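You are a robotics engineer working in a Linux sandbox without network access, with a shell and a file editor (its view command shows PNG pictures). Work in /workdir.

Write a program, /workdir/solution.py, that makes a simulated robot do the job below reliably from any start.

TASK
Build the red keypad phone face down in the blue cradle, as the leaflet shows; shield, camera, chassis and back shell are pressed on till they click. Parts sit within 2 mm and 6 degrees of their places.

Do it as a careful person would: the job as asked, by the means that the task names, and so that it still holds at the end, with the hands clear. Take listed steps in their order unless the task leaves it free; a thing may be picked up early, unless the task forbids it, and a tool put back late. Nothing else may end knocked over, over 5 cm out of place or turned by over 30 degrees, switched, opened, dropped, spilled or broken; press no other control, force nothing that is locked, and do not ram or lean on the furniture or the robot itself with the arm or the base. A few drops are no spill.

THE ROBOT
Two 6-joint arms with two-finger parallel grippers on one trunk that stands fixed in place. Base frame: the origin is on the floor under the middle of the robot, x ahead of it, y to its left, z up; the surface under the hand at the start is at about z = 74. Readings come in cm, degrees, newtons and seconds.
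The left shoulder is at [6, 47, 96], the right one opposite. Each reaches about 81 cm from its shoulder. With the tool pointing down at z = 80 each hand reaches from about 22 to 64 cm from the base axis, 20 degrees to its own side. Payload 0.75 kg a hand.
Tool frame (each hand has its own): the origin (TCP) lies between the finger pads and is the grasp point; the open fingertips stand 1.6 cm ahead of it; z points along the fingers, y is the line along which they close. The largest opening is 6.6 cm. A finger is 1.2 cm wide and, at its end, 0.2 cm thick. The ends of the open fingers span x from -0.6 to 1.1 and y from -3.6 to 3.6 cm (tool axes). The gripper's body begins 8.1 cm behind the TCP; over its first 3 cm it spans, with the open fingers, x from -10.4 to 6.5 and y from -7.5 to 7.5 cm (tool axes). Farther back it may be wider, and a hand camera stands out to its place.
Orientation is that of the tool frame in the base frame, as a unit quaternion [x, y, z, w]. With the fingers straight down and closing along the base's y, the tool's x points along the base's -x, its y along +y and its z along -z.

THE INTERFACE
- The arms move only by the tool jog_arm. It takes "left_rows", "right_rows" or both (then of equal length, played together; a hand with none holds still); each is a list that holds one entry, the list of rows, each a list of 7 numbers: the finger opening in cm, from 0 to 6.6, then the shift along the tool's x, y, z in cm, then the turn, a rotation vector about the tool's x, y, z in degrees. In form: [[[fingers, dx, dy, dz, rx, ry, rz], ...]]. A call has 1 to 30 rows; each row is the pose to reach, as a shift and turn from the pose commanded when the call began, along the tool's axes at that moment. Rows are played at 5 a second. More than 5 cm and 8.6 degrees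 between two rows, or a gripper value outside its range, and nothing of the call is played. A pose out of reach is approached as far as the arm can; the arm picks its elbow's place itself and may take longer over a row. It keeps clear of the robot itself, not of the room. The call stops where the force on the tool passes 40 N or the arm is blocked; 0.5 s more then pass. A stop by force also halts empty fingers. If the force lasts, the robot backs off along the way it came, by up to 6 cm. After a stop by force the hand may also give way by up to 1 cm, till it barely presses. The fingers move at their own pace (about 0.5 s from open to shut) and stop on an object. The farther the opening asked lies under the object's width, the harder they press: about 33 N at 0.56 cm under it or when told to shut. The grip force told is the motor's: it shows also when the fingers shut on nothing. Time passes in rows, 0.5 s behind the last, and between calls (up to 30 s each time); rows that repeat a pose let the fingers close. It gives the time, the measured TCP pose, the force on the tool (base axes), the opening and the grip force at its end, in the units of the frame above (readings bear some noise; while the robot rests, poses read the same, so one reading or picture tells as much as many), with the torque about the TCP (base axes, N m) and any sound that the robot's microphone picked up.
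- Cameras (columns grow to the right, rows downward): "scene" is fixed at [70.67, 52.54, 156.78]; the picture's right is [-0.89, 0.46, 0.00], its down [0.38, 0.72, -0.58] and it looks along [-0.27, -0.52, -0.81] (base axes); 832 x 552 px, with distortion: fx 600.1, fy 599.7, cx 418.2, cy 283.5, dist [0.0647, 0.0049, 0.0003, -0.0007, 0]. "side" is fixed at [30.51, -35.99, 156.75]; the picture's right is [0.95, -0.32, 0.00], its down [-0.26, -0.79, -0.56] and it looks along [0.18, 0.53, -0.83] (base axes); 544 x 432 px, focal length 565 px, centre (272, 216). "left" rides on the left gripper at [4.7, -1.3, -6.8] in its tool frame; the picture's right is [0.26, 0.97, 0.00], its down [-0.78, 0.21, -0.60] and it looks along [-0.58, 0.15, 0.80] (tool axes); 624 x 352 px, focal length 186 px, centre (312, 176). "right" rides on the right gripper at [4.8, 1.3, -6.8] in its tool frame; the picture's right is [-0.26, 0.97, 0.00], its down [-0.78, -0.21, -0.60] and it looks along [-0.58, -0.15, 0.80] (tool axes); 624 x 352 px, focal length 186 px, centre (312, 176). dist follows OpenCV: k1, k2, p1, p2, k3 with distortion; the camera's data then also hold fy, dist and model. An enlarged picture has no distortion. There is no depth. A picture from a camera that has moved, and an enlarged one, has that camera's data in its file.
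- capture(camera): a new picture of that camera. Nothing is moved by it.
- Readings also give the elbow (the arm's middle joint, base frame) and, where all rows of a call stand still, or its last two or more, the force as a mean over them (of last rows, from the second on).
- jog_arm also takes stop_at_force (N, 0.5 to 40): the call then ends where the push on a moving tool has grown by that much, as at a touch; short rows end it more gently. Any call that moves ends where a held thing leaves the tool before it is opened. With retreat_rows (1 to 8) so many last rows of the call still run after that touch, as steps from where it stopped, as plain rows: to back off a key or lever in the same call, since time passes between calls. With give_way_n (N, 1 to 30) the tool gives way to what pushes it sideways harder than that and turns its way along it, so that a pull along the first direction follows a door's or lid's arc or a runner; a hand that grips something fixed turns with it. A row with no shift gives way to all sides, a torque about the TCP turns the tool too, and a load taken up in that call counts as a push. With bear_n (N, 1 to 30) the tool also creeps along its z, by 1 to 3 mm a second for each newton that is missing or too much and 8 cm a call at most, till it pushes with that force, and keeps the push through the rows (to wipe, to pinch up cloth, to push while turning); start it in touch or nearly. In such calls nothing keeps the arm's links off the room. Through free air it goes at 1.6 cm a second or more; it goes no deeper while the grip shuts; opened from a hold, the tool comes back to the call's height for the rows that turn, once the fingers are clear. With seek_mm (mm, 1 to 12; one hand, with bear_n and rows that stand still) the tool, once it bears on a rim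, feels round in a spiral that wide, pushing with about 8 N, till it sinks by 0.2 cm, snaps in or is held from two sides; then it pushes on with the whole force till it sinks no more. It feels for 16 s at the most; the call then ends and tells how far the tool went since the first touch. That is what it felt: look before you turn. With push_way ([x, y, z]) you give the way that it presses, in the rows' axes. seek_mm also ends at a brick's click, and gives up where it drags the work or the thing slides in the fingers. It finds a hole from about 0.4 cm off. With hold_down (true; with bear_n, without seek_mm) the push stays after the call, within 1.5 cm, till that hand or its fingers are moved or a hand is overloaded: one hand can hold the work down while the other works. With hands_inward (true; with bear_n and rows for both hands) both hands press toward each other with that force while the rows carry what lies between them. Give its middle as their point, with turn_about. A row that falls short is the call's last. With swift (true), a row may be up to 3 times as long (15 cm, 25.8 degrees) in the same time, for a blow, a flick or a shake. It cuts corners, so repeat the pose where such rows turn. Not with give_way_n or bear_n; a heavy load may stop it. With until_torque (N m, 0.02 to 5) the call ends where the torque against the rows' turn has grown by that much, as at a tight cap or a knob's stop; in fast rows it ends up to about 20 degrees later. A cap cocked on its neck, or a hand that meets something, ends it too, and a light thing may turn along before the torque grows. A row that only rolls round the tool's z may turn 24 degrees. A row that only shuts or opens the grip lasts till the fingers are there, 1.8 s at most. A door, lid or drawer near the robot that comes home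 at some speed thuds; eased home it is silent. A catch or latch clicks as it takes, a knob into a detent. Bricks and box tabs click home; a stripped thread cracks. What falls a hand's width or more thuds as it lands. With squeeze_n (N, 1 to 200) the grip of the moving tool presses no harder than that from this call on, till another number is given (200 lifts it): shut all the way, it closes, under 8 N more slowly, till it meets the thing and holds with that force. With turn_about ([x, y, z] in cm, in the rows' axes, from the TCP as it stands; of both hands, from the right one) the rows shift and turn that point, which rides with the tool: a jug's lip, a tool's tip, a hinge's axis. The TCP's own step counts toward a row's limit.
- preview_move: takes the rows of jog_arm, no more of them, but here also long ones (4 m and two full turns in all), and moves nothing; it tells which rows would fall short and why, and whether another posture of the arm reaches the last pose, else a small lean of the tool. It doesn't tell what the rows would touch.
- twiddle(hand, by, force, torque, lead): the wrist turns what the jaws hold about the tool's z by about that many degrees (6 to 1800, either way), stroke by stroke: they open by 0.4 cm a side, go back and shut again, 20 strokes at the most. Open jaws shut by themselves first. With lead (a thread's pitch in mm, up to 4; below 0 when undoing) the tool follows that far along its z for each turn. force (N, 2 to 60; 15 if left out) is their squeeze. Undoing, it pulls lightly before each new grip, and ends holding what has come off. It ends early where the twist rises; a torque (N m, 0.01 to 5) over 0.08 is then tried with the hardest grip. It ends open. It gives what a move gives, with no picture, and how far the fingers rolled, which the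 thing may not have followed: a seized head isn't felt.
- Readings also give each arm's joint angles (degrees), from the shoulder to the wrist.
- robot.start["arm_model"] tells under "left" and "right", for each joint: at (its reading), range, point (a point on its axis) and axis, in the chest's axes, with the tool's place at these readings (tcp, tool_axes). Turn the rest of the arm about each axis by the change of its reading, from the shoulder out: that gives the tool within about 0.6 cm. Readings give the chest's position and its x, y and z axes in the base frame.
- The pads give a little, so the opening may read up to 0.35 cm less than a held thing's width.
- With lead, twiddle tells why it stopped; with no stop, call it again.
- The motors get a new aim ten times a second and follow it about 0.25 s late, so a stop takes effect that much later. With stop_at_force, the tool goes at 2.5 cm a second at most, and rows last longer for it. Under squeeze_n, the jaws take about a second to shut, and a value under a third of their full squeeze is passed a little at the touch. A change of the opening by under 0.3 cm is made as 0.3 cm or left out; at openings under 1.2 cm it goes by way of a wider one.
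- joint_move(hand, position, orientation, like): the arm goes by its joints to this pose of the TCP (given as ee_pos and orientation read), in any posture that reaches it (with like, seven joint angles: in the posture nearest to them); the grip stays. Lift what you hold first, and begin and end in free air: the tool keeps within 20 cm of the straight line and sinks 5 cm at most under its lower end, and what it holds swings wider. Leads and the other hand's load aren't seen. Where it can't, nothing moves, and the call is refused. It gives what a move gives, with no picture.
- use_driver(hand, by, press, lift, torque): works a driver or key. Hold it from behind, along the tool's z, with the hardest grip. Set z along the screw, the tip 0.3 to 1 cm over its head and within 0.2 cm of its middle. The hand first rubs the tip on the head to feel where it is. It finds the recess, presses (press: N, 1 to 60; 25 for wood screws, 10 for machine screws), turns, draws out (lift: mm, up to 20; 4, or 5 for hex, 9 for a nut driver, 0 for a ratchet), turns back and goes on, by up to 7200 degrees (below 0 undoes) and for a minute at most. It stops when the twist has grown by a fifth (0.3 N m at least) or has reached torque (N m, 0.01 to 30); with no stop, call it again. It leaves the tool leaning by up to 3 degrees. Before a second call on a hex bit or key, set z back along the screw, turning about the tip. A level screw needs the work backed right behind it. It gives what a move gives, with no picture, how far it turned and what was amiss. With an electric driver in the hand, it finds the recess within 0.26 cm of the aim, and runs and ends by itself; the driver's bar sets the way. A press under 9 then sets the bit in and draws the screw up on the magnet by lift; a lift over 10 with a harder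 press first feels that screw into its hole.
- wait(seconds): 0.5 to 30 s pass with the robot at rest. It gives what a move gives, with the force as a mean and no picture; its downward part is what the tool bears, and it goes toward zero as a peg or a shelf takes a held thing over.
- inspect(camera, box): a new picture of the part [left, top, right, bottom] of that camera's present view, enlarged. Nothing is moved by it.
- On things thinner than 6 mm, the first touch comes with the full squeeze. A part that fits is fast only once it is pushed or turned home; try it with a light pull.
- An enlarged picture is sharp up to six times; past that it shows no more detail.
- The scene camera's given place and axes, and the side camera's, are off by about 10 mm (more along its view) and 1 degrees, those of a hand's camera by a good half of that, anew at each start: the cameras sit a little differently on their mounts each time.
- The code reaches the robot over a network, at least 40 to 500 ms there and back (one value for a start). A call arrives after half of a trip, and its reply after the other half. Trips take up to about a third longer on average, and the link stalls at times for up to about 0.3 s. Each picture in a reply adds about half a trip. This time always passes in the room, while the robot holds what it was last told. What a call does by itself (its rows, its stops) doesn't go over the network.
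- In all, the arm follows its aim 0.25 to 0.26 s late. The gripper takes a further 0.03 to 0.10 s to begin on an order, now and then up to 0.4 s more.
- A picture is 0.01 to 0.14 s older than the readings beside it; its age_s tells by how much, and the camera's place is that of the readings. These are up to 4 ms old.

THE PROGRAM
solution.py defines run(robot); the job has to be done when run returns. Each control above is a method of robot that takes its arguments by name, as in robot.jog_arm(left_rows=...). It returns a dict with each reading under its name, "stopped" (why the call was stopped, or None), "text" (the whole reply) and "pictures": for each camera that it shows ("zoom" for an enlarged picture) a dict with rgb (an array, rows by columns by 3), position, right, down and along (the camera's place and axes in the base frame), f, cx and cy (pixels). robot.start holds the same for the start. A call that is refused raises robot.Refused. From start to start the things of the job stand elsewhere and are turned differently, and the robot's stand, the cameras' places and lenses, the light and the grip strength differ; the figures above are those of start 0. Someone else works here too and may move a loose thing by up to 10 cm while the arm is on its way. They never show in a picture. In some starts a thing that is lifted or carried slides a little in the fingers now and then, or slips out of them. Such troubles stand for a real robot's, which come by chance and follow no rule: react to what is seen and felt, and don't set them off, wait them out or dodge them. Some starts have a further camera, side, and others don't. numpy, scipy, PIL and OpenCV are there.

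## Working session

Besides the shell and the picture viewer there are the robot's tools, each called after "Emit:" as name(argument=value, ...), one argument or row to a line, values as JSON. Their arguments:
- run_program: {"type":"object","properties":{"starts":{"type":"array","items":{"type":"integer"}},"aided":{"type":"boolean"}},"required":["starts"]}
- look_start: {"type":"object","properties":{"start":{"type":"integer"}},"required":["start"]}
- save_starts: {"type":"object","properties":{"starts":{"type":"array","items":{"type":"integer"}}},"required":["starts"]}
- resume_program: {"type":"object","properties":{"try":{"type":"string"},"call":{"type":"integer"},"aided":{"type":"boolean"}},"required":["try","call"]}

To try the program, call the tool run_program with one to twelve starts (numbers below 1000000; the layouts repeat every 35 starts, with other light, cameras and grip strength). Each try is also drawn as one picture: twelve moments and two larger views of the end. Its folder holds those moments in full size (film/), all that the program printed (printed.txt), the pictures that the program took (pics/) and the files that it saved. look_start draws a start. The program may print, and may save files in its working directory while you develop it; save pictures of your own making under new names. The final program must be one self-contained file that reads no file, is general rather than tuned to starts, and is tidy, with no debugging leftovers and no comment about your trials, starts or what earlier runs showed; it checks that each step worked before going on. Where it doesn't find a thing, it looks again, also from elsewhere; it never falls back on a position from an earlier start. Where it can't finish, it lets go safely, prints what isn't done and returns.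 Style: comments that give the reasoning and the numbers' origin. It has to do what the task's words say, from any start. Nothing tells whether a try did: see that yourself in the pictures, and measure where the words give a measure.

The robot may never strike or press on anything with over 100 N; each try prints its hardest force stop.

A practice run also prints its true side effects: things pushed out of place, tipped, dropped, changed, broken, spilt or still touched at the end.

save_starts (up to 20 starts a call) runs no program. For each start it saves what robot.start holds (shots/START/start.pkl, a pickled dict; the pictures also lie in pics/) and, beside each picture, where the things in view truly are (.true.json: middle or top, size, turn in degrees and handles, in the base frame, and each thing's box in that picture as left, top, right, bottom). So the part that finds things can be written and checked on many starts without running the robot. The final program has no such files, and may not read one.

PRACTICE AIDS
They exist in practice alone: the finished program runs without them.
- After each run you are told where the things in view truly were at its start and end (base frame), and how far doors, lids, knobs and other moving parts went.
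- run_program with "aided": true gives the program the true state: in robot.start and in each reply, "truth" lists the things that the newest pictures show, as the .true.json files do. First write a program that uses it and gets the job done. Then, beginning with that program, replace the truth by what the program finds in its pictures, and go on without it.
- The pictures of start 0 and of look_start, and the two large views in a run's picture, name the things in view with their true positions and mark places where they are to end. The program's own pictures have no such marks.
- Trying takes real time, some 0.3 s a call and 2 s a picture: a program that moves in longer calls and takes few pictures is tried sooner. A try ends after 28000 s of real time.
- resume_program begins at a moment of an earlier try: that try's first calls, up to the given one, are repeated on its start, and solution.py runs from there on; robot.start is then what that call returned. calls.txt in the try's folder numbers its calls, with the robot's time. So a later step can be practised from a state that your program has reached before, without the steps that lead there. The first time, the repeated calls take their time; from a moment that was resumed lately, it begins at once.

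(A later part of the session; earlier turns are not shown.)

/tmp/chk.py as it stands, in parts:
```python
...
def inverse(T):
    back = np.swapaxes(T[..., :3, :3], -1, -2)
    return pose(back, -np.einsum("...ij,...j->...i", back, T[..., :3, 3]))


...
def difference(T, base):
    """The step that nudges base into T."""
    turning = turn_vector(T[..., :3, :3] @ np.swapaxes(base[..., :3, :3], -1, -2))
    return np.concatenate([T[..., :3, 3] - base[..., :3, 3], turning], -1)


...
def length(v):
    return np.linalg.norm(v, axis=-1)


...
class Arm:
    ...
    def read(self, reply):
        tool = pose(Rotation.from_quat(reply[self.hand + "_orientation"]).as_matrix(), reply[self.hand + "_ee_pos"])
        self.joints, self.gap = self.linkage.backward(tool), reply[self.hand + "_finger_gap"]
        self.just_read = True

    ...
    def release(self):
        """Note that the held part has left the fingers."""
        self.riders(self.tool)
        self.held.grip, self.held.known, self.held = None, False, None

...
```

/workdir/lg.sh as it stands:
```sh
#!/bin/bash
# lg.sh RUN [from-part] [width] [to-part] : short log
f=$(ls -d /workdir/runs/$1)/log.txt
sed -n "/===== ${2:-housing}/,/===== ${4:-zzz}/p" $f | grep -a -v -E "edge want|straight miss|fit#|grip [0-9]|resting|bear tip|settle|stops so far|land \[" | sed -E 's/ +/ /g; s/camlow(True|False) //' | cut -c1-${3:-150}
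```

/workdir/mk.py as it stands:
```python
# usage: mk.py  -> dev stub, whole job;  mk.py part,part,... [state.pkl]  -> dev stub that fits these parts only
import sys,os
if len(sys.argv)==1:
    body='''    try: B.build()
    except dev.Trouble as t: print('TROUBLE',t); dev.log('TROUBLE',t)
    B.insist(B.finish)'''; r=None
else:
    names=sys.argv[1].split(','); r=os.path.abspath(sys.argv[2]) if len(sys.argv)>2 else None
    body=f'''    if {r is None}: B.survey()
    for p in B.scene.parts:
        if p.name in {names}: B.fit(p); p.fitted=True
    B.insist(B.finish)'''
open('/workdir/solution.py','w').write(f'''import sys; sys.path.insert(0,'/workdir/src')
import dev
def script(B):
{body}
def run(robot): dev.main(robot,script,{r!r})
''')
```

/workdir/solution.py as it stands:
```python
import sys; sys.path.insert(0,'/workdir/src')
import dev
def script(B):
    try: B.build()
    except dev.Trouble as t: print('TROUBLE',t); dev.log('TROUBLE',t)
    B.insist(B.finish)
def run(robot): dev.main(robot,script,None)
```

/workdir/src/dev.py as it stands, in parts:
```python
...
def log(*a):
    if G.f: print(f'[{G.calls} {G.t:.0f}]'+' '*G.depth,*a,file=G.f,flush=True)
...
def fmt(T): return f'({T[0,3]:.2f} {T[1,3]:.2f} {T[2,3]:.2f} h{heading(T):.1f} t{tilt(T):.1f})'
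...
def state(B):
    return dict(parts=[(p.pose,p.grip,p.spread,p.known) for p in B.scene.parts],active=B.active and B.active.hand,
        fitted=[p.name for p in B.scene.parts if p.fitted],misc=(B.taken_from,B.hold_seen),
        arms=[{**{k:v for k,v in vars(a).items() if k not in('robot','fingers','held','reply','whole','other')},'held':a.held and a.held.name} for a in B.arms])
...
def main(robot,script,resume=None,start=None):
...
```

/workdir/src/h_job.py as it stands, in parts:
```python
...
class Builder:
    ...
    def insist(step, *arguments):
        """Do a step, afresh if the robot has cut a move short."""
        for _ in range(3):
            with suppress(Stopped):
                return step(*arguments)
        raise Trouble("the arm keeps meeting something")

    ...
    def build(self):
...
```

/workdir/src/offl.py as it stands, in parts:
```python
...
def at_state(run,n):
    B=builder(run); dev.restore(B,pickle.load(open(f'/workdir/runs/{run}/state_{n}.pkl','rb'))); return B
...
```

```bash
cd /workdir && cat src/d_arm.py
```

```text
from a_geometry import *
from c_vision import *

# --------------------------------------------------------------------- arm

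MOVING = [0, 1, 3, 4, 5, 6]  # the third of the seven joints is locked
# Friction: a joint stands still while its command minus its angle lies in a band, but for a slow creep toward the
# band's middle. Middle and half width in degrees, and the share crept in one call; fitted to small moves in free air.
BAND_MIDDLE = np.array([0.0, -1.48, -0.43, 0.05, -0.02, 0.05])
BAND_HALF = np.array([0.2, 1.22, 0.52, 0.13, 0.25, 0.23])
CREEP = np.array([0.11, 0.03, 0.15, 0.02, 0.08, 0.05])
# The robot plays each pose with a random error: so many degrees in each joint, and so many cm along the arm.
JITTER, REACH_JITTER = np.array([0.06, 0.17, 0.1, 0.12, 0.13, 0.17]), 0.06
STIFFNESS = np.array([1.5, 5.0, 6.5, 0.5, 2.5, 0.25])  # N m a degree, from pressing on the table
OPEN = 6.6
TIP = np.array([0.3, 0.0, 1.6])  # between the fingertips, in the tool's frame


class Linkage:
    """Kinematics of one arm in the base frame: waist, shoulder, elbow and a three-axis wrist."""

    def __init__(self, start, hand):
        model = start["arm_model"][hand]
        points = np.array(model["point"])
        self.shoulder = points[1] + start["chest position"]
        upper = points[3] - points[1]
        self.upper, self.fore, self.hand = map(length, (upper, points[5] - points[3], model["tcp"] - points[5]))
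        # The upper arm is cranked: it leans forward by this much at a reading of zero.
        forward = np.cross(model["axis"][1], UP)
        self.crank = np.degrees(np.arctan2(upper @ forward, upper[2])) - model["at"][1]
        mirror = np.sign(model["axis"][0][2])
        self.signs = np.array([mirror, 1, 1, mirror, 1, mirror])
        self.limits = np.array(model["range"])[MOVING]
        self.farthest = self.limits[1, 1] - 0.3  # the shoulder's forward limit is what ends the reach

    def forward(self, joints):
        a = np.moveaxis(joints * self.signs, -1, 0)
        return (pose(place=self.shoulder) @ spin(2, a[0]) @ spin(1, a[1] + self.crank) @ shift(0, 0, self.upper)
                @ spin(1, a[2] - self.crank) @ shift(0, 0, self.fore)
                @ spin(2, a[3]) @ spin(1, a[4]) @ shift(0, 0, self.hand) @ spin(2, a[5]))

    def backward(self, T):
        """Joint angles with the elbow up and the wrist bent down; a pose out of reach gives a straight arm."""
        wrist = T[..., :3, 3] - self.hand * T[..., :3, 2] - self.shoulder
        waist = np.degrees(np.arctan2(wrist[..., 1], wrist[..., 0]))
        cosine = (length(wrist) ** 2 - self.upper ** 2 - self.fore ** 2) / (2 * self.upper * self.fore)
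        bend = np.arccos(np.clip(cosine, -1, 1))
        dip = np.arctan2(self.fore * np.sin(bend), self.upper + self.fore * np.cos(bend))
        lean = angle(wrist, UP) - np.degrees(dip)
        bend = np.degrees(bend)
        M = inverse(spin(2, waist) @ spin(1, lean + bend)) @ T
        wrist_angles = np.degrees([np.arctan2(M[..., 1, 2], M[..., 0, 2]), np.arccos(np.clip(M[..., 2, 2], -1, 1)),
                                   np.arctan2(M[..., 2, 1], -M[..., 2, 0])])
        return np.stack([waist, lean - self.crank, bend + self.crank, *wrist_angles], -1) * self.signs

    def room(self, joints):
        """Degrees left before a joint's limit, a nearly straight elbow or a nearly straight wrist."""
        to_limit = np.minimum(joints - self.limits[:, 0], self.limits[:, 1] - joints).min(-1)
        return np.minimum(to_limit, np.minimum((joints[..., 2] - self.crank - 18) / 2, joints[..., 4] - 15))


class Arm:
    """One arm: where its tool truly is in the scene, learnt from its camera, and how to bring it somewhere."""

    # Errors to be learnt: the scene's pose in the base frame, joint zeros, sag of the joints under their load,
    # and a fixed error of the tool's frame. Their usual sizes come from fits to many views.
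    DOUBT = np.r_[10, 10, 1, 0.7, 0.7, 8, np.full(6, 3.0), np.full(3, 0.7), np.full(3, 0.1), np.full(3, 0.4)]
    UNEXPLAINED = np.r_[np.full(3, 0.03), np.full(3, 0.08)]

    def __init__(self, robot, hand):
        self.robot, self.hand, self.linkage = robot, hand, Linkage(robot.start, hand)
        self.side = np.sign(self.linkage.shoulder[1])
        self.snaps, self.held, self.other = 0, None, None
        self.read(robot.start)
        self.command, self.opening = self.linkage.forward(self.joints), OPEN
        self.read_mount = inverse(self.command) @ Picture(robot.start["pictures"][hand]).read_pose
        self.mount, self.calibrated, self.cast = self.read_mount, False, np.zeros(3)
        self.band_offset, self.jitter, self.adrift = np.zeros(6), np.zeros(6), False
        self.base, self.errors, self.error_spread = np.eye(4), np.zeros(len(self.DOUBT)), spread(self.DOUBT)
        self.fixes, self.leftover = [], np.zeros(6)
        self.fingers = [Thing("finger", finger(side)) for side in SIDES]

    # ---- where the tool is

    def read(self, reply):
        tool = pose(Rotation.from_quat(reply[self.hand + "_orientation"]).as_matrix(), reply[self.hand + "_ee_pos"])
        self.joints, self.gap = self.linkage.backward(tool), reply[self.hand + "_finger_gap"]
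        self.just_read = True

    def _sagged(self, joints, errors):
        """True joint angles: the zeros are off, and shoulder, elbow and wrist yield with their level lever."""
        linkage, true = self.linkage, joints + errors[..., 6:12]
        upper, fore = sine(joints[..., 1] + linkage.crank), sine(joints[..., 1] + joints[..., 2])
        hand = sine(joints[..., 1] + joints[..., 2] + joints[..., 4] * np.cos(np.radians(joints[..., 3])))
        true[..., [1, 2, 4]] += errors[..., 12:15] * vector(upper + fore + 0.3 * hand, fore + 0.3 * hand, hand)
        return true

    def _ends(self, errors):
        return inverse(nudged(self.base, errors[..., :6])), nudged(np.eye(4), errors[..., 15:])

    def _model(self, joints, errors):
        before, after = self._ends(errors)
        return before @ self.linkage.forward(self._sagged(joints, errors)) @ after

    def _sensitivity(self, joints):
        """The modelled tool poses and their derivatives by the errors."""
        count = len(self.errors)
        tools = self._model(joints[..., None, :], self.errors + 1e-3 * np.eye(count + 1, count, -1))
        return tools[..., 0, :, :], np.swapaxes(difference(tools[..., 1:, :, :], tools[..., :1, :, :]), -1, -2) / 1e-3

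    def _nearness(self, joints):
        """What the model left unexplained at the last fix still holds close to that posture."""
        return np.exp(-length(joints - self.fixes[-1][0]) / 25) if self.fixes else np.zeros(np.shape(joints)[:-1])

    def tool_at(self, joints):
        return nudged(self._model(joints, self.errors), self._nearness(joints)[..., None] * self.leftover)

    def joints_for(self, tools):
        before, after = self._ends(self.errors)
        true = self.linkage.backward(inverse(before) @ tools @ inverse(after))
        leftover = self._nearness(true - self.errors[6:12])[..., None] * self.leftover
        true = self.linkage.backward(inverse(before) @ nudged(tools, -leftover) @ inverse(after))
        joints = true
        for _ in range(3):
            joints = joints + true - self._sagged(joints, self.errors)
        return joints

    def room(self, tools):
        """Degrees that the joints have to spare at these tool poses; negative where they are out of reach."""
        joints = self.joints_for(tools)
        true_bend = self._sagged(joints, self.errors)[..., 2] - self.linkage.crank
        return np.minimum(self.linkage.room(joints), (true_bend - 18) / 2)

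    @property
    def tool(self):
        return self.tool_at(self.joints)

    def tool_spread(self):
        slopes = self._sensitivity(self.joints)[1]
        return slopes @ self.error_spread @ slopes.T + spread(self.UNEXPLAINED * (2.5 - self._nearness(self.joints)))

    def learn(self, tool):
        """Note where the tool was seen to be, and fit the errors to all such fixes."""
        # Fixes from nearly the same posture share their error, so the newest stands for them all.
        self.fixes = [fix for fix in self.fixes if length(fix[0] - self.joints) > 6] + [(self.joints, tool)]
        joints, seen = map(np.array, zip(*self.fixes))
        for _ in range(3):
            tools, slopes = self._sensitivity(joints)
            misses = difference(seen, tools) / self.UNEXPLAINED
            weights = 1 / np.sqrt(1 + np.mean(misses ** 2, 1) / 100)[:, None]
            rows = (slopes * (weights / self.UNEXPLAINED)[..., None]).reshape(-1, len(self.errors))
            self.error_spread = np.linalg.inv(rows.T @ rows + spread(1 / self.DOUBT))
            pull = rows.T @ (misses * weights).ravel() - self.errors / self.DOUBT ** 2
            self.errors = self.errors + self.error_spread @ pull
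        self.leftover = difference(tool, self._model(self.joints, self.errors))

    # ---- pictures

    def picture(self, point=None, across=None):
        """A new picture: the whole view, or an enlargement that is so many cm high at a point of the tool's frame."""
        if point is None:
            shot = self.robot.capture(camera=self.hand)["pictures"][self.hand]
        else:
            whole = Picture(self.robot.start["pictures"][self.hand])
            seen = carry(inverse(self.mount), point)
            half = whole.size / 2 * np.clip(across * whole.f / seen[2] / whole.size[1], 1 / 6, 1)
            middle = np.clip(whole.pixels(seen), half, whole.size - half)
            box = np.rint(np.r_[middle - half, middle + half]).astype(int).tolist()
            shot = self.robot.inspect(camera=self.hand, box=box)["pictures"]["zoom"]
        picture = Picture(shot, point is None)
        # A picture's place tells how the arm has crept since the last move. It disagrees with the move's own reading
        # by up to 1 mm, depending on the posture, so the two are tied together anew after each move.
        if self.just_read:
            change = difference(inverse(self.linkage.forward(self.joints)) @ picture.read_pose, self.read_mount)
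            self.read_mount = nudged(self.read_mount, (1 - 0.6 * self._nearness(self.joints)) * change)
            self.just_read = False
        picture.joints = self.joints = self.linkage.backward(picture.read_pose @ inverse(self.read_mount))
        return picture

    def riders(self, tool):
        """The fingers and what they hold, posed for this pose of the tool."""
        for thing, side in zip(self.fingers, SIDES):
            thing.pose = tool @ shift(0, side * self.gap / 2, 0)
        if self.held:
            self.held.pose = tool @ self.held.grip
        return self.fingers + [self.held] * bool(self.held)

    # ---- moving

    def release(self):
        """Note that the held part has left the fingers."""
        self.riders(self.tool)
        self.held.grip, self.held.known, self.held = None, False, None

    def heed(self, reply):
        """Take in the reply to a move. Raises Stopped if the robot has cut the move short."""
        self.read(reply)
        # A push fit snaps as it goes home and pops if it comes out again.
        sounds = reply["text"].partition("heard:")[2].partition("\n")[0]
        self.snaps += sounds.count("snap") - sounds.count("pop")
        short = "out of reach" in reply["text"]
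        self.adrift |= short
        # After a stop the robot commands both arms to about where they are; only a move by the joints makes it certain.
        for arm in (self, self.other) if reply["stopped"] else ():
            arm.read(reply)
            arm.command, arm.adrift = arm.linkage.forward(arm.joints + arm.band(arm.joints)[0]), True
        if self.held and (self.gap < 0.1 or "left the tool" in reply["text"]):
            self.release()
            raise Stopped
        if reply["stopped"] or short:
            raise Stopped

    def jog(self, commands, **options):
        """Play poses of the base frame as rows, with more between them where a step would be too long."""
        while len(commands):
            batch = [self.command]
            while len(commands) and len(batch) <= 30:
                step = difference(commands[0], batch[-1])
                pieces = int(max(length(step[:3]) / 4.5, length(step[3:]) / 8)) + 1
                batch.append(nudged(batch[-1], step / pieces))
                commands = commands[1:] if pieces == 1 else commands
            rows = difference(inverse(self.command) @ np.array(batch[1:]), np.eye(4))
            self.command = batch[-1]
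            rows = [[self.opening, *row] for row in rows.tolist()]
            self.heed(self.robot.jog_arm(**{self.hand + "_rows": [rows]}, **options))

    def jump(self, tool):
        """A move by the joints, in free air, to a pose of the base frame."""
        with suppress(self.robot.Refused):
            reply = self.robot.joint_move(hand=self.hand, position=tool[:3, 3].tolist(),
                                          orientation=Rotation.from_matrix(tool[:3, :3]).as_quat().tolist(),
                                          like=np.insert(self.linkage.backward(tool), 2, 0).tolist())
            self.command, self.adrift = tool, False
            self.heed(reply)

    def grip(self, opening, seconds=0.5, **options):
        """Work the fingers, with a fine move that keeps their tips in place and down, then rest till they are there."""
        self.opening = float(np.clip(opening, 0, OPEN))
        self.edge(carry(self.tool, TIP) - 0.04 * UP, True, **options)
        self.heed(self.robot.wait(seconds=seconds))

    def band(self, joints):
        """Middles and half widths of the friction bands. The shoulder's sinks and widens as the arm reaches out."""
        lever = sine(joints[..., 1] + self.linkage.crank) + sine(joints[..., 1] + joints[..., 2])
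        load = (lever - 1.6)[..., None] * np.eye(6)[1]
        return BAND_MIDDLE + self.band_offset - 0.9 * load, BAND_HALF + 0.5 * load

    def follow(self, path, pace):
        """Go through joint angles, at pace cm a row. Each command leads by the band, so all joints set off together."""
        path = np.vstack([self.joints, path])
        steps = np.abs(difference(self.linkage.forward(path[1:]), self.linkage.forward(path[:-1])))
        cost = np.r_[0, np.cumsum(np.maximum(length(steps[:, :3]) / pace, length(steps[:, 3:]) / 6) + 1e-6)]
        # The first rows take up the bands, and the last ones slow down.
        marks = np.r_[0, 0, np.arange(0.4, cost[-1] - 0.5), max(cost[-1] - 0.25, cost[-1] * 0.7), cost[-1]]
        rows = np.array([np.interp(marks, cost, joint) for joint in path.T]).T
        ways = np.diff(rows[1:], axis=0)
        leads = np.clip(ways[np.clip(np.arange(len(rows)) - 2, 0, None)] / 0.03, -1, 1)
        middles, halves = self.band(rows)
        commands = rows + middles + leads * halves
        commands[0] = (commands[1] + self.linkage.backward(self.command)) / 2
        self.jog(self.linkage.forward(commands))
        self.jitter = np.zeros(6)

    def straight(self, tool, pace=0.8):
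        """A straight move of the tool to a pose of the scene."""
        start = self.tool
        self.follow(self.joints_for(nudged(start, np.outer(np.linspace(0.1, 1, 10), difference(tool, start)))), pace)

    def edge(self, goal, touching=False, upright=0.6, **options):
        """A fine move that brings the fingertips to a point; upright is the weight of a miss in height. The command is
        only shifted, since the robot plays turns with an error of about 0.3 degrees. The shift allows for the joints
        that will stick, and keeps the shoulder's command off its limit."""
        before, commanded = self.joints, self.linkage.backward(self.command)
        probes = 0.01 * np.eye(6)
        tools = self.tool_at(np.vstack([before, before + probes]))
        here = carry(tools, TIP)
        point_slopes, turn_slopes = (here[1:] - here[0]) / 0.01, difference(tools[1:], tools[0])[:, 3:] / 0.01
        command_slopes = (self.linkage.backward(nudged(self.command, probes[:3])) - commanded) / 0.01
        middle, half = self.band(before)
        wrist = carry(self.command, [0, 0, -self.linkage.hand])
        along = REACH_JITTER * unit(wrist - self.linkage.shoulder) @ command_slopes
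        draws = DICE.normal(size=(20, 1, 7)) @ np.vstack([np.diag(JITTER), along])
        draws = np.vstack([draws, -draws])

        def slack(shifts):
            """Each joint's command, counted from the middle of its band. A small shift keeps most of the last error."""
            kept = 0.8 * np.exp(-length(shifts) / 1.5)[..., None] * self.jitter
            return commanded + shifts @ command_slopes - middle - before + kept

        def motion(slacks):
            return slacks - np.clip(slacks, -half, half) * (1 - CREEP)

        def merit(shifts):
            moved = motion(slack(shifts) + draws)
            miss = (here[0] + moved @ point_slopes - goal) * [1, 1, upright]
            beyond = np.maximum(commanded[1] + shifts @ command_slopes[:, 1] - self.linkage.farthest, 0)
            badness = np.mean(length(miss) ** 2 + (0.04 * length(moved @ turn_slopes)) ** 2, 0)
            return -badness - (0.01 * length(shifts)) ** 2 - beyond ** 2

        way = self.base[:3, :3] @ (goal - here[0])
        step = max((climb(merit, way, spread([size] * 3), 9) for size in (0.2, 0.8)), key=lambda found: found[1])[0]
        # A row that stands still makes the wrist wander, by 1 mm at the tips.
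        step, pieces = unit(step) * max(length(step), 0.04), int(length(step) / 0.25) + 1
        self.jog(nudged(self.command, np.outer(np.arange(1, pieces + 1) / pieces, np.r_[step, 0, 0, 0])), **options)
        if not touching:
            # How each joint has moved tells the error that it was played with; a little of that error is lasting.
            usual, grid = np.hypot(JITTER, along), np.linspace(-4, 4, 41)[:, None]
            guesses = slack(step) + grid * usual
            misses = (motion(guesses) + before - self.joints) / (0.06 + 0.15 * usual)
            odds = np.exp(-0.5 * grid ** 2) * (np.exp(-0.5 * misses ** 2) + 1e-9)
            told = self.linkage.backward(self.command) - middle - before
            error = np.sum(odds * guesses, 0) / odds.sum(0) - told
            self.jitter, self.band_offset = 0.9 * error, 0.98 * self.band_offset - 0.1 * error

    def bear_down(self, point, forces, snaps):
        """Press with a point of the tool's frame that rests on something, harder and harder till so many snaps are
        heard or the point slides off. Each joint's command leads by its own share of the load: a command that is
        merely lowered would also push sideways, with some two thirds of the force."""
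        heights = carry(self.linkage.forward(self.joints + 0.01 * np.eye(7, 6, -1)), point)[:, 2]
        per_newton = np.degrees(heights[0] - heights[1:]) / STIFFNESS
        rest, spot, wanted, last = self.linkage.backward(self.command), carry(self.tool, point), self.snaps + snaps, 0
        for force in np.minimum(forces, (self.linkage.farthest - rest[1]) / per_newton[1]):
            ramp = np.r_[np.linspace(last, force, 6)[1:], force, force]
            self.jog(self.linkage.forward(rest + np.outer(ramp, per_newton)))
            last = force
            if self.snaps >= wanted or length((carry(self.tool, point) - spot)[:2]) > 0.3:
                break
        self.jog(self.linkage.forward(rest + np.outer(np.linspace(last, 0, 5)[1:], per_newton)))
```

```bash
cd /workdir && cp -r src src_bak10 && cat >> src/dev.py <<'EOF'
def stress(rate,seed):
    """practice only: open the fingers somewhere along a carry, to exercise the recovery"""
    rng=np.random.default_rng(seed); jog=Arm.jog; count={}
    def g(a,cmds,**k):
        names=[]; f=sys._getframe(1)
        while f and len(names)<7: names.append(f.f_code.co_name); f=f.f_back
        p=rate if 'travel' in names and 'straight' not in names else rate/4 if 'line_up' in names else 0
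        if not(a.held and count.get(a.held.name,0)<1 and rng.random()<p): return jog(a,cmds,**k)
        count[a.held.name]=1; n=len(cmds); k0=int(np.clip(round(n*rng.uniform(0.15,1)**0.6),1,n-1)); batch=np.array(cmds[:k0+1])
        if k0>20: jog(a,batch[:k0-5]); batch=batch[k0-5:]
        steps=difference(np.vstack([a.command[None],batch])[1:],np.vstack([a.command[None],batch])[:-1])
        if length(steps[:,:3]).max()>4.8 or length(steps[:,3:]).max()>8.4: jog(a,batch[:-1]); batch=batch[-1:]
        rows=[[0.,*r] for r in difference(inverse(a.command)@batch,np.eye(4)).tolist()]
        wide=min(a.gap+0.9,OPEN)
        for r in rows[-2:]: r[0]=wide
        a.command=batch[-1]; a.read(a.robot.jog_arm(**{a.hand+'_rows':[rows]})); a.read(a.robot.wait(seconds=0.6))
        part=a.held; a.release(); a.opening=0; a.read(a.robot.jog_arm(**{a.hand+'_rows':[[[0,0,0,0,0,0,0]]]})); a.adrift=True
        log('DROPPED',part.name,fmt(part.pose),'gap',a.gap)
        raise Stopped
    Arm.jog=g
EOF
cat > mks.py <<'EOF'
# usage: mks.py RATE [parts state.pkl] -> dev stub, whole job, with deliberate drops (practice only)
import sys
open('/workdir/solution.py','w').write(f'''import sys,os,re; sys.path.insert(0,'/workdir/src')
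import dev
def script(B):
    dev.stress({sys.argv[1]},int(re.findall(r'start(\\d+)',os.getcwd())[0]))
    try: B.build()
    except dev.Trouble as t: print('TROUBLE',t); dev.log('TROUBLE',t)
    B.insist(B.finish)
def run(robot): dev.main(robot,script)
''')
EOF
python3 mks.py 0.25; cat src/brief.py
./py - <<'EOF'
# dry check of the stress wrapper with a fake robot
import dev, numpy as np, pickle
from h_job import *
from offl import *
import glob
B=at_state('049_start2107',959) if False else None
print([f.split('/')[-1] for f in sorted(glob.glob('/workdir/runs/049_start2107/state_*'))][:5])
EOF
cat src/offl.py
```

```text
# brief.py 'RUN*' : one line per start and part with anything unusual
import sys,glob,re
for d in sorted(glob.glob('/workdir/runs/'+sys.argv[1])):
    out=[];cur=None;ev='';c0=0
    def flush(c):
        if cur and not re.fullmatch(r'P[lr]SK?(!c)?|P[lr]S!c',ev): out.append(f'{cur[:5]}@{c0}:{ev}')
    for l in open(d+'/log.txt',errors='ignore'):
        m=re.match(r'\[(\d+) ',l)
        if not m:
            if 'Error' in l: ev+=' ERROR '+l.strip()[:80]
            continue
        c=int(m[1])
        if '=====' in l: flush(c); cur=l.split()[-1]; ev=''; c0=c
        elif 'PICK' in l: ev+='P'+('l' if ' left ' in l else 'r')
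        elif 'picked False' in l: ev+='x'
        elif 'PUT' in l: ev+='S' if ') True' in l else 'd'
        elif 'REPLAN' in l: ev+='~'
        elif 'CAUGHT' in l: ev+='^'
        elif ' hunt ' in l: ev+='h'
        elif 'find ' in l and ' False' in l and 'refind' not in l: ev+='?'
        elif 'PRESS' in l: ev+='!'
        elif 'heard: snap' in l: ev+='c'
        elif 'STOPPED' in l: ev+='[slip]' if 'left the tool' in l else '[FORCE]'
        elif 'out of reach' in l: ev+='[reach]' if not ev.endswith('[reach]') else ''
        elif 'LOOK FAILED' in l: ev+='L'
        elif 'CHECK FAILED' in l: ev+='C'
        elif 'REFIT' in l: ev+='[REFIT]'
        elif 'ORIENT' in l: ev+='O'
        elif 'confirmed' in l and 'False' in l: ev+='[unconfirmed]'
        elif 'TROUBLE' in l: ev+=' TROUBLE'
    flush(c); print(d.split('/')[-1],c,' '.join(out))
['state_1008.pkl', 'state_101.pkl', 'state_1053.pkl', 'state_1076.pkl', 'state_142.pkl']
# offline helpers: rebuild a Builder from a saved look
import sys,glob,pickle,os; sys.path.insert(0,'/workdir/src')
import dev
from h_job import *
class R:
    Refused=Exception
    def __init__(s,run): s.start=pickle.load(open(f'/workdir/runs/{run}/start.pkl','rb'))
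_B={}
def builder(run):
    if run not in _B: _B[run]=Builder(R(run))
    return _B[run]
def at_state(run,n):
    B=builder(run); dev.restore(B,pickle.load(open(f'/workdir/runs/{run}/state_{n}.pkl','rb'))); return B
def at_look(run,n):
    f=n if isinstance(n,str) else glob.glob(f'/workdir/runs/{run}/look/{n:03}*.pkl')[0]
    d=pickle.load(open(f,'rb')); B=builder(run); dev.restore(B,d['state'])
    return B,next(a for a in B.arms if a.hand==d['hand']),[dev.unpack(p) for p in d['pics']],d
def part(B,n): return next(p for p in B.scene.parts if p.name==n)
```

```bash
cd /workdir && sed -i "s/        elif 'PICK' in l: ev+=/        elif 'DROPPED' in l: ev+='[DROP]'\n        elif 'PICK' in l: ev+=/" src/brief.py && ls runs/049_start2107/ | grep state | sort -t_ -k2 -n | head -5 && python3 mk.py housing runs/049_start2107/state_83.pkl && sed -i 's/^def script(B):/def script(B):\n    dev.stress(1.0,1)/' solution.py && cat solution.py
```

```text
state_83.pkl
state_101.pkl
state_142.pkl
state_179.pkl
state_233.pkl
import sys; sys.path.insert(0,'/workdir/src')
import dev
def script(B):
    dev.stress(1.0,1)
    if False: B.survey()
    for p in B.scene.parts:
        if p.name in ['housing']: B.fit(p); p.fitted=True
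    B.insist(B.finish)
def run(robot): dev.main(robot,script,'/workdir/runs/049_start2107/state_83.pkl')
```

Emit:
resume_program(
  try="049_start2107",
  call=83,
)

```text
start 2107: the program ran to its end; ended at 225 s after 76 calls; force stops 0; side effects: none; picture: runs/050_start2107/film.png
truly, at the start (base frame, cm): front housing middle [58.0, 12.0, 75.6], turned -90.0 degrees; display module middle [45.5, 28.8, 75.3], turned -90.0 degrees; rubber keypad middle [45.5, 12.0, 75.4], turned -90.0 degrees; earpiece capsule middle [49.3, 18.4, 74.6], turned -64.0 degrees; blue microphone middle [44.9, -17.9, 74.6], turned -103.0 degrees; green main board middle [58.0, -8.0, 75.3], turned -90.0 degrees; brass buzzer motor middle [43.9, -8.3, 74.6], turned -92.0 degrees; round loudspeaker middle [57.6, 27.5, 74.7], turned -74.0 degrees; white torch lamp middle [45.5, 18.0, 75.4], turned -90.0 degrees; yellow battery middle [44.7, -22.2, 75.4], turned -95.0 degrees; processor shield middle [48.4, -14.8, 74.6], turned -99.0 degrees; camera module middle [52.0, -24.0, 74.9], turned -75.0 degrees; grey chassis middle [58.0, 21.0, 75.7], turned -90.0 degrees; red back shell middle [58.0, -17.0, 75.5], turned -90.0 degrees; stage clip middle [45.3, -36.0, 75.8], turned -90.0 degrees
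truly, at the end (base frame, cm): front housing middle [51.5, 2.0, 75.9], turned -90.0 degrees; display module middle [45.5, 28.8, 75.3], turned -90.0 degrees; rubber keypad middle [45.5, 12.0, 75.4], turned -90.0 degrees; earpiece capsule middle [49.3, 18.4, 74.6], turned -64.0 degrees; blue microphone middle [44.9, -17.9, 74.6], turned -103.0 degrees; green main board middle [58.0, -8.0, 75.3], turned -90.0 degrees; brass buzzer motor middle [43.9, -8.3, 74.6], turned -92.0 degrees; round loudspeaker middle [57.6, 27.5, 74.7], turned -74.0 degrees; white torch lamp middle [45.5, 18.0, 75.4], turned -90.0 degrees; yellow battery middle [44.7, -22.2, 75.4], turned -95.0 degrees; processor shield middle [48.4, -14.8, 74.6], turned -99.0 degrees; camera module middle [52.0, -24.0, 74.9], turned -75.0 degrees; grey chassis middle [58.0, 21.0, 75.7], turned -90.0 degrees; red back shell middle [58.0, -17.0, 75.5], turned -90.0 degrees; stage clip middle [45.3, -41.5, 75.8], turned -90.0 degrees; stage clip middle [45.3, -36.0, 75.8], turned -90.0 degrees
calls 159 t 224 real 160 cpu 12 stops [] fitted 1
```

```bash
cd /workdir && ./lg.sh 050_start2107 housing 150; python3 mks.py 0.25
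```

```text
[83 0] ===== housing
[83 0] PICK housing (6.50 10.01 1.08 h0.4 t0.6) left lean16 room13.1 tip [-2.15 0. 0.17] z0.04 w5.40
[100 142] picked True True gap 5.36 vs plan [-0.04 -0.05 -0.03 2.01 0.62 0.16]
[100 142] PUT housing (0.00 0.00 1.40 h0.0 t0.0) True room3.8
[103 151] DROPPED housing (-0.02 0.06 4.24 h0.0 t0.3) gap 0.0
[103 151] hunt housing
[110 159] find housing True (1.81 1.93 1.75 h0.9 t0.0)
[113 164] find housing True (1.81 1.95 1.75 h1.1 t0.5)
[113 164] PICK housing (1.81 1.95 1.75 h1.1 t0.5) left lean20 room7.1 tip [-0.54 0. 0.19] z0.02 w5.40
[128 183] picked True True gap 5.38 vs plan [-0.07 0.01 0.03 -0.03 0.3 0.02]
[128 183] PUT housing (0.00 0.00 1.40 h0.0 t0.0) True room6.0
[131 186] aim [-0.07 -0.12 3.17 -0.33 -0.12 0.37] raised 0.0
[134 189] aim [ 0.01 -0.01 0.83 0.34 0.28 0.14] raised 0.0
[139 194] aim [-0.07 0.06 0.89 0.71 0.46 0.2 ] raised 0.0
[157 215] put done True True (0.02 -0.03 1.41 h0.0 t0.1) off [ 0.02 -0.03 0.01 -0.07 -0.11 0.05]
```

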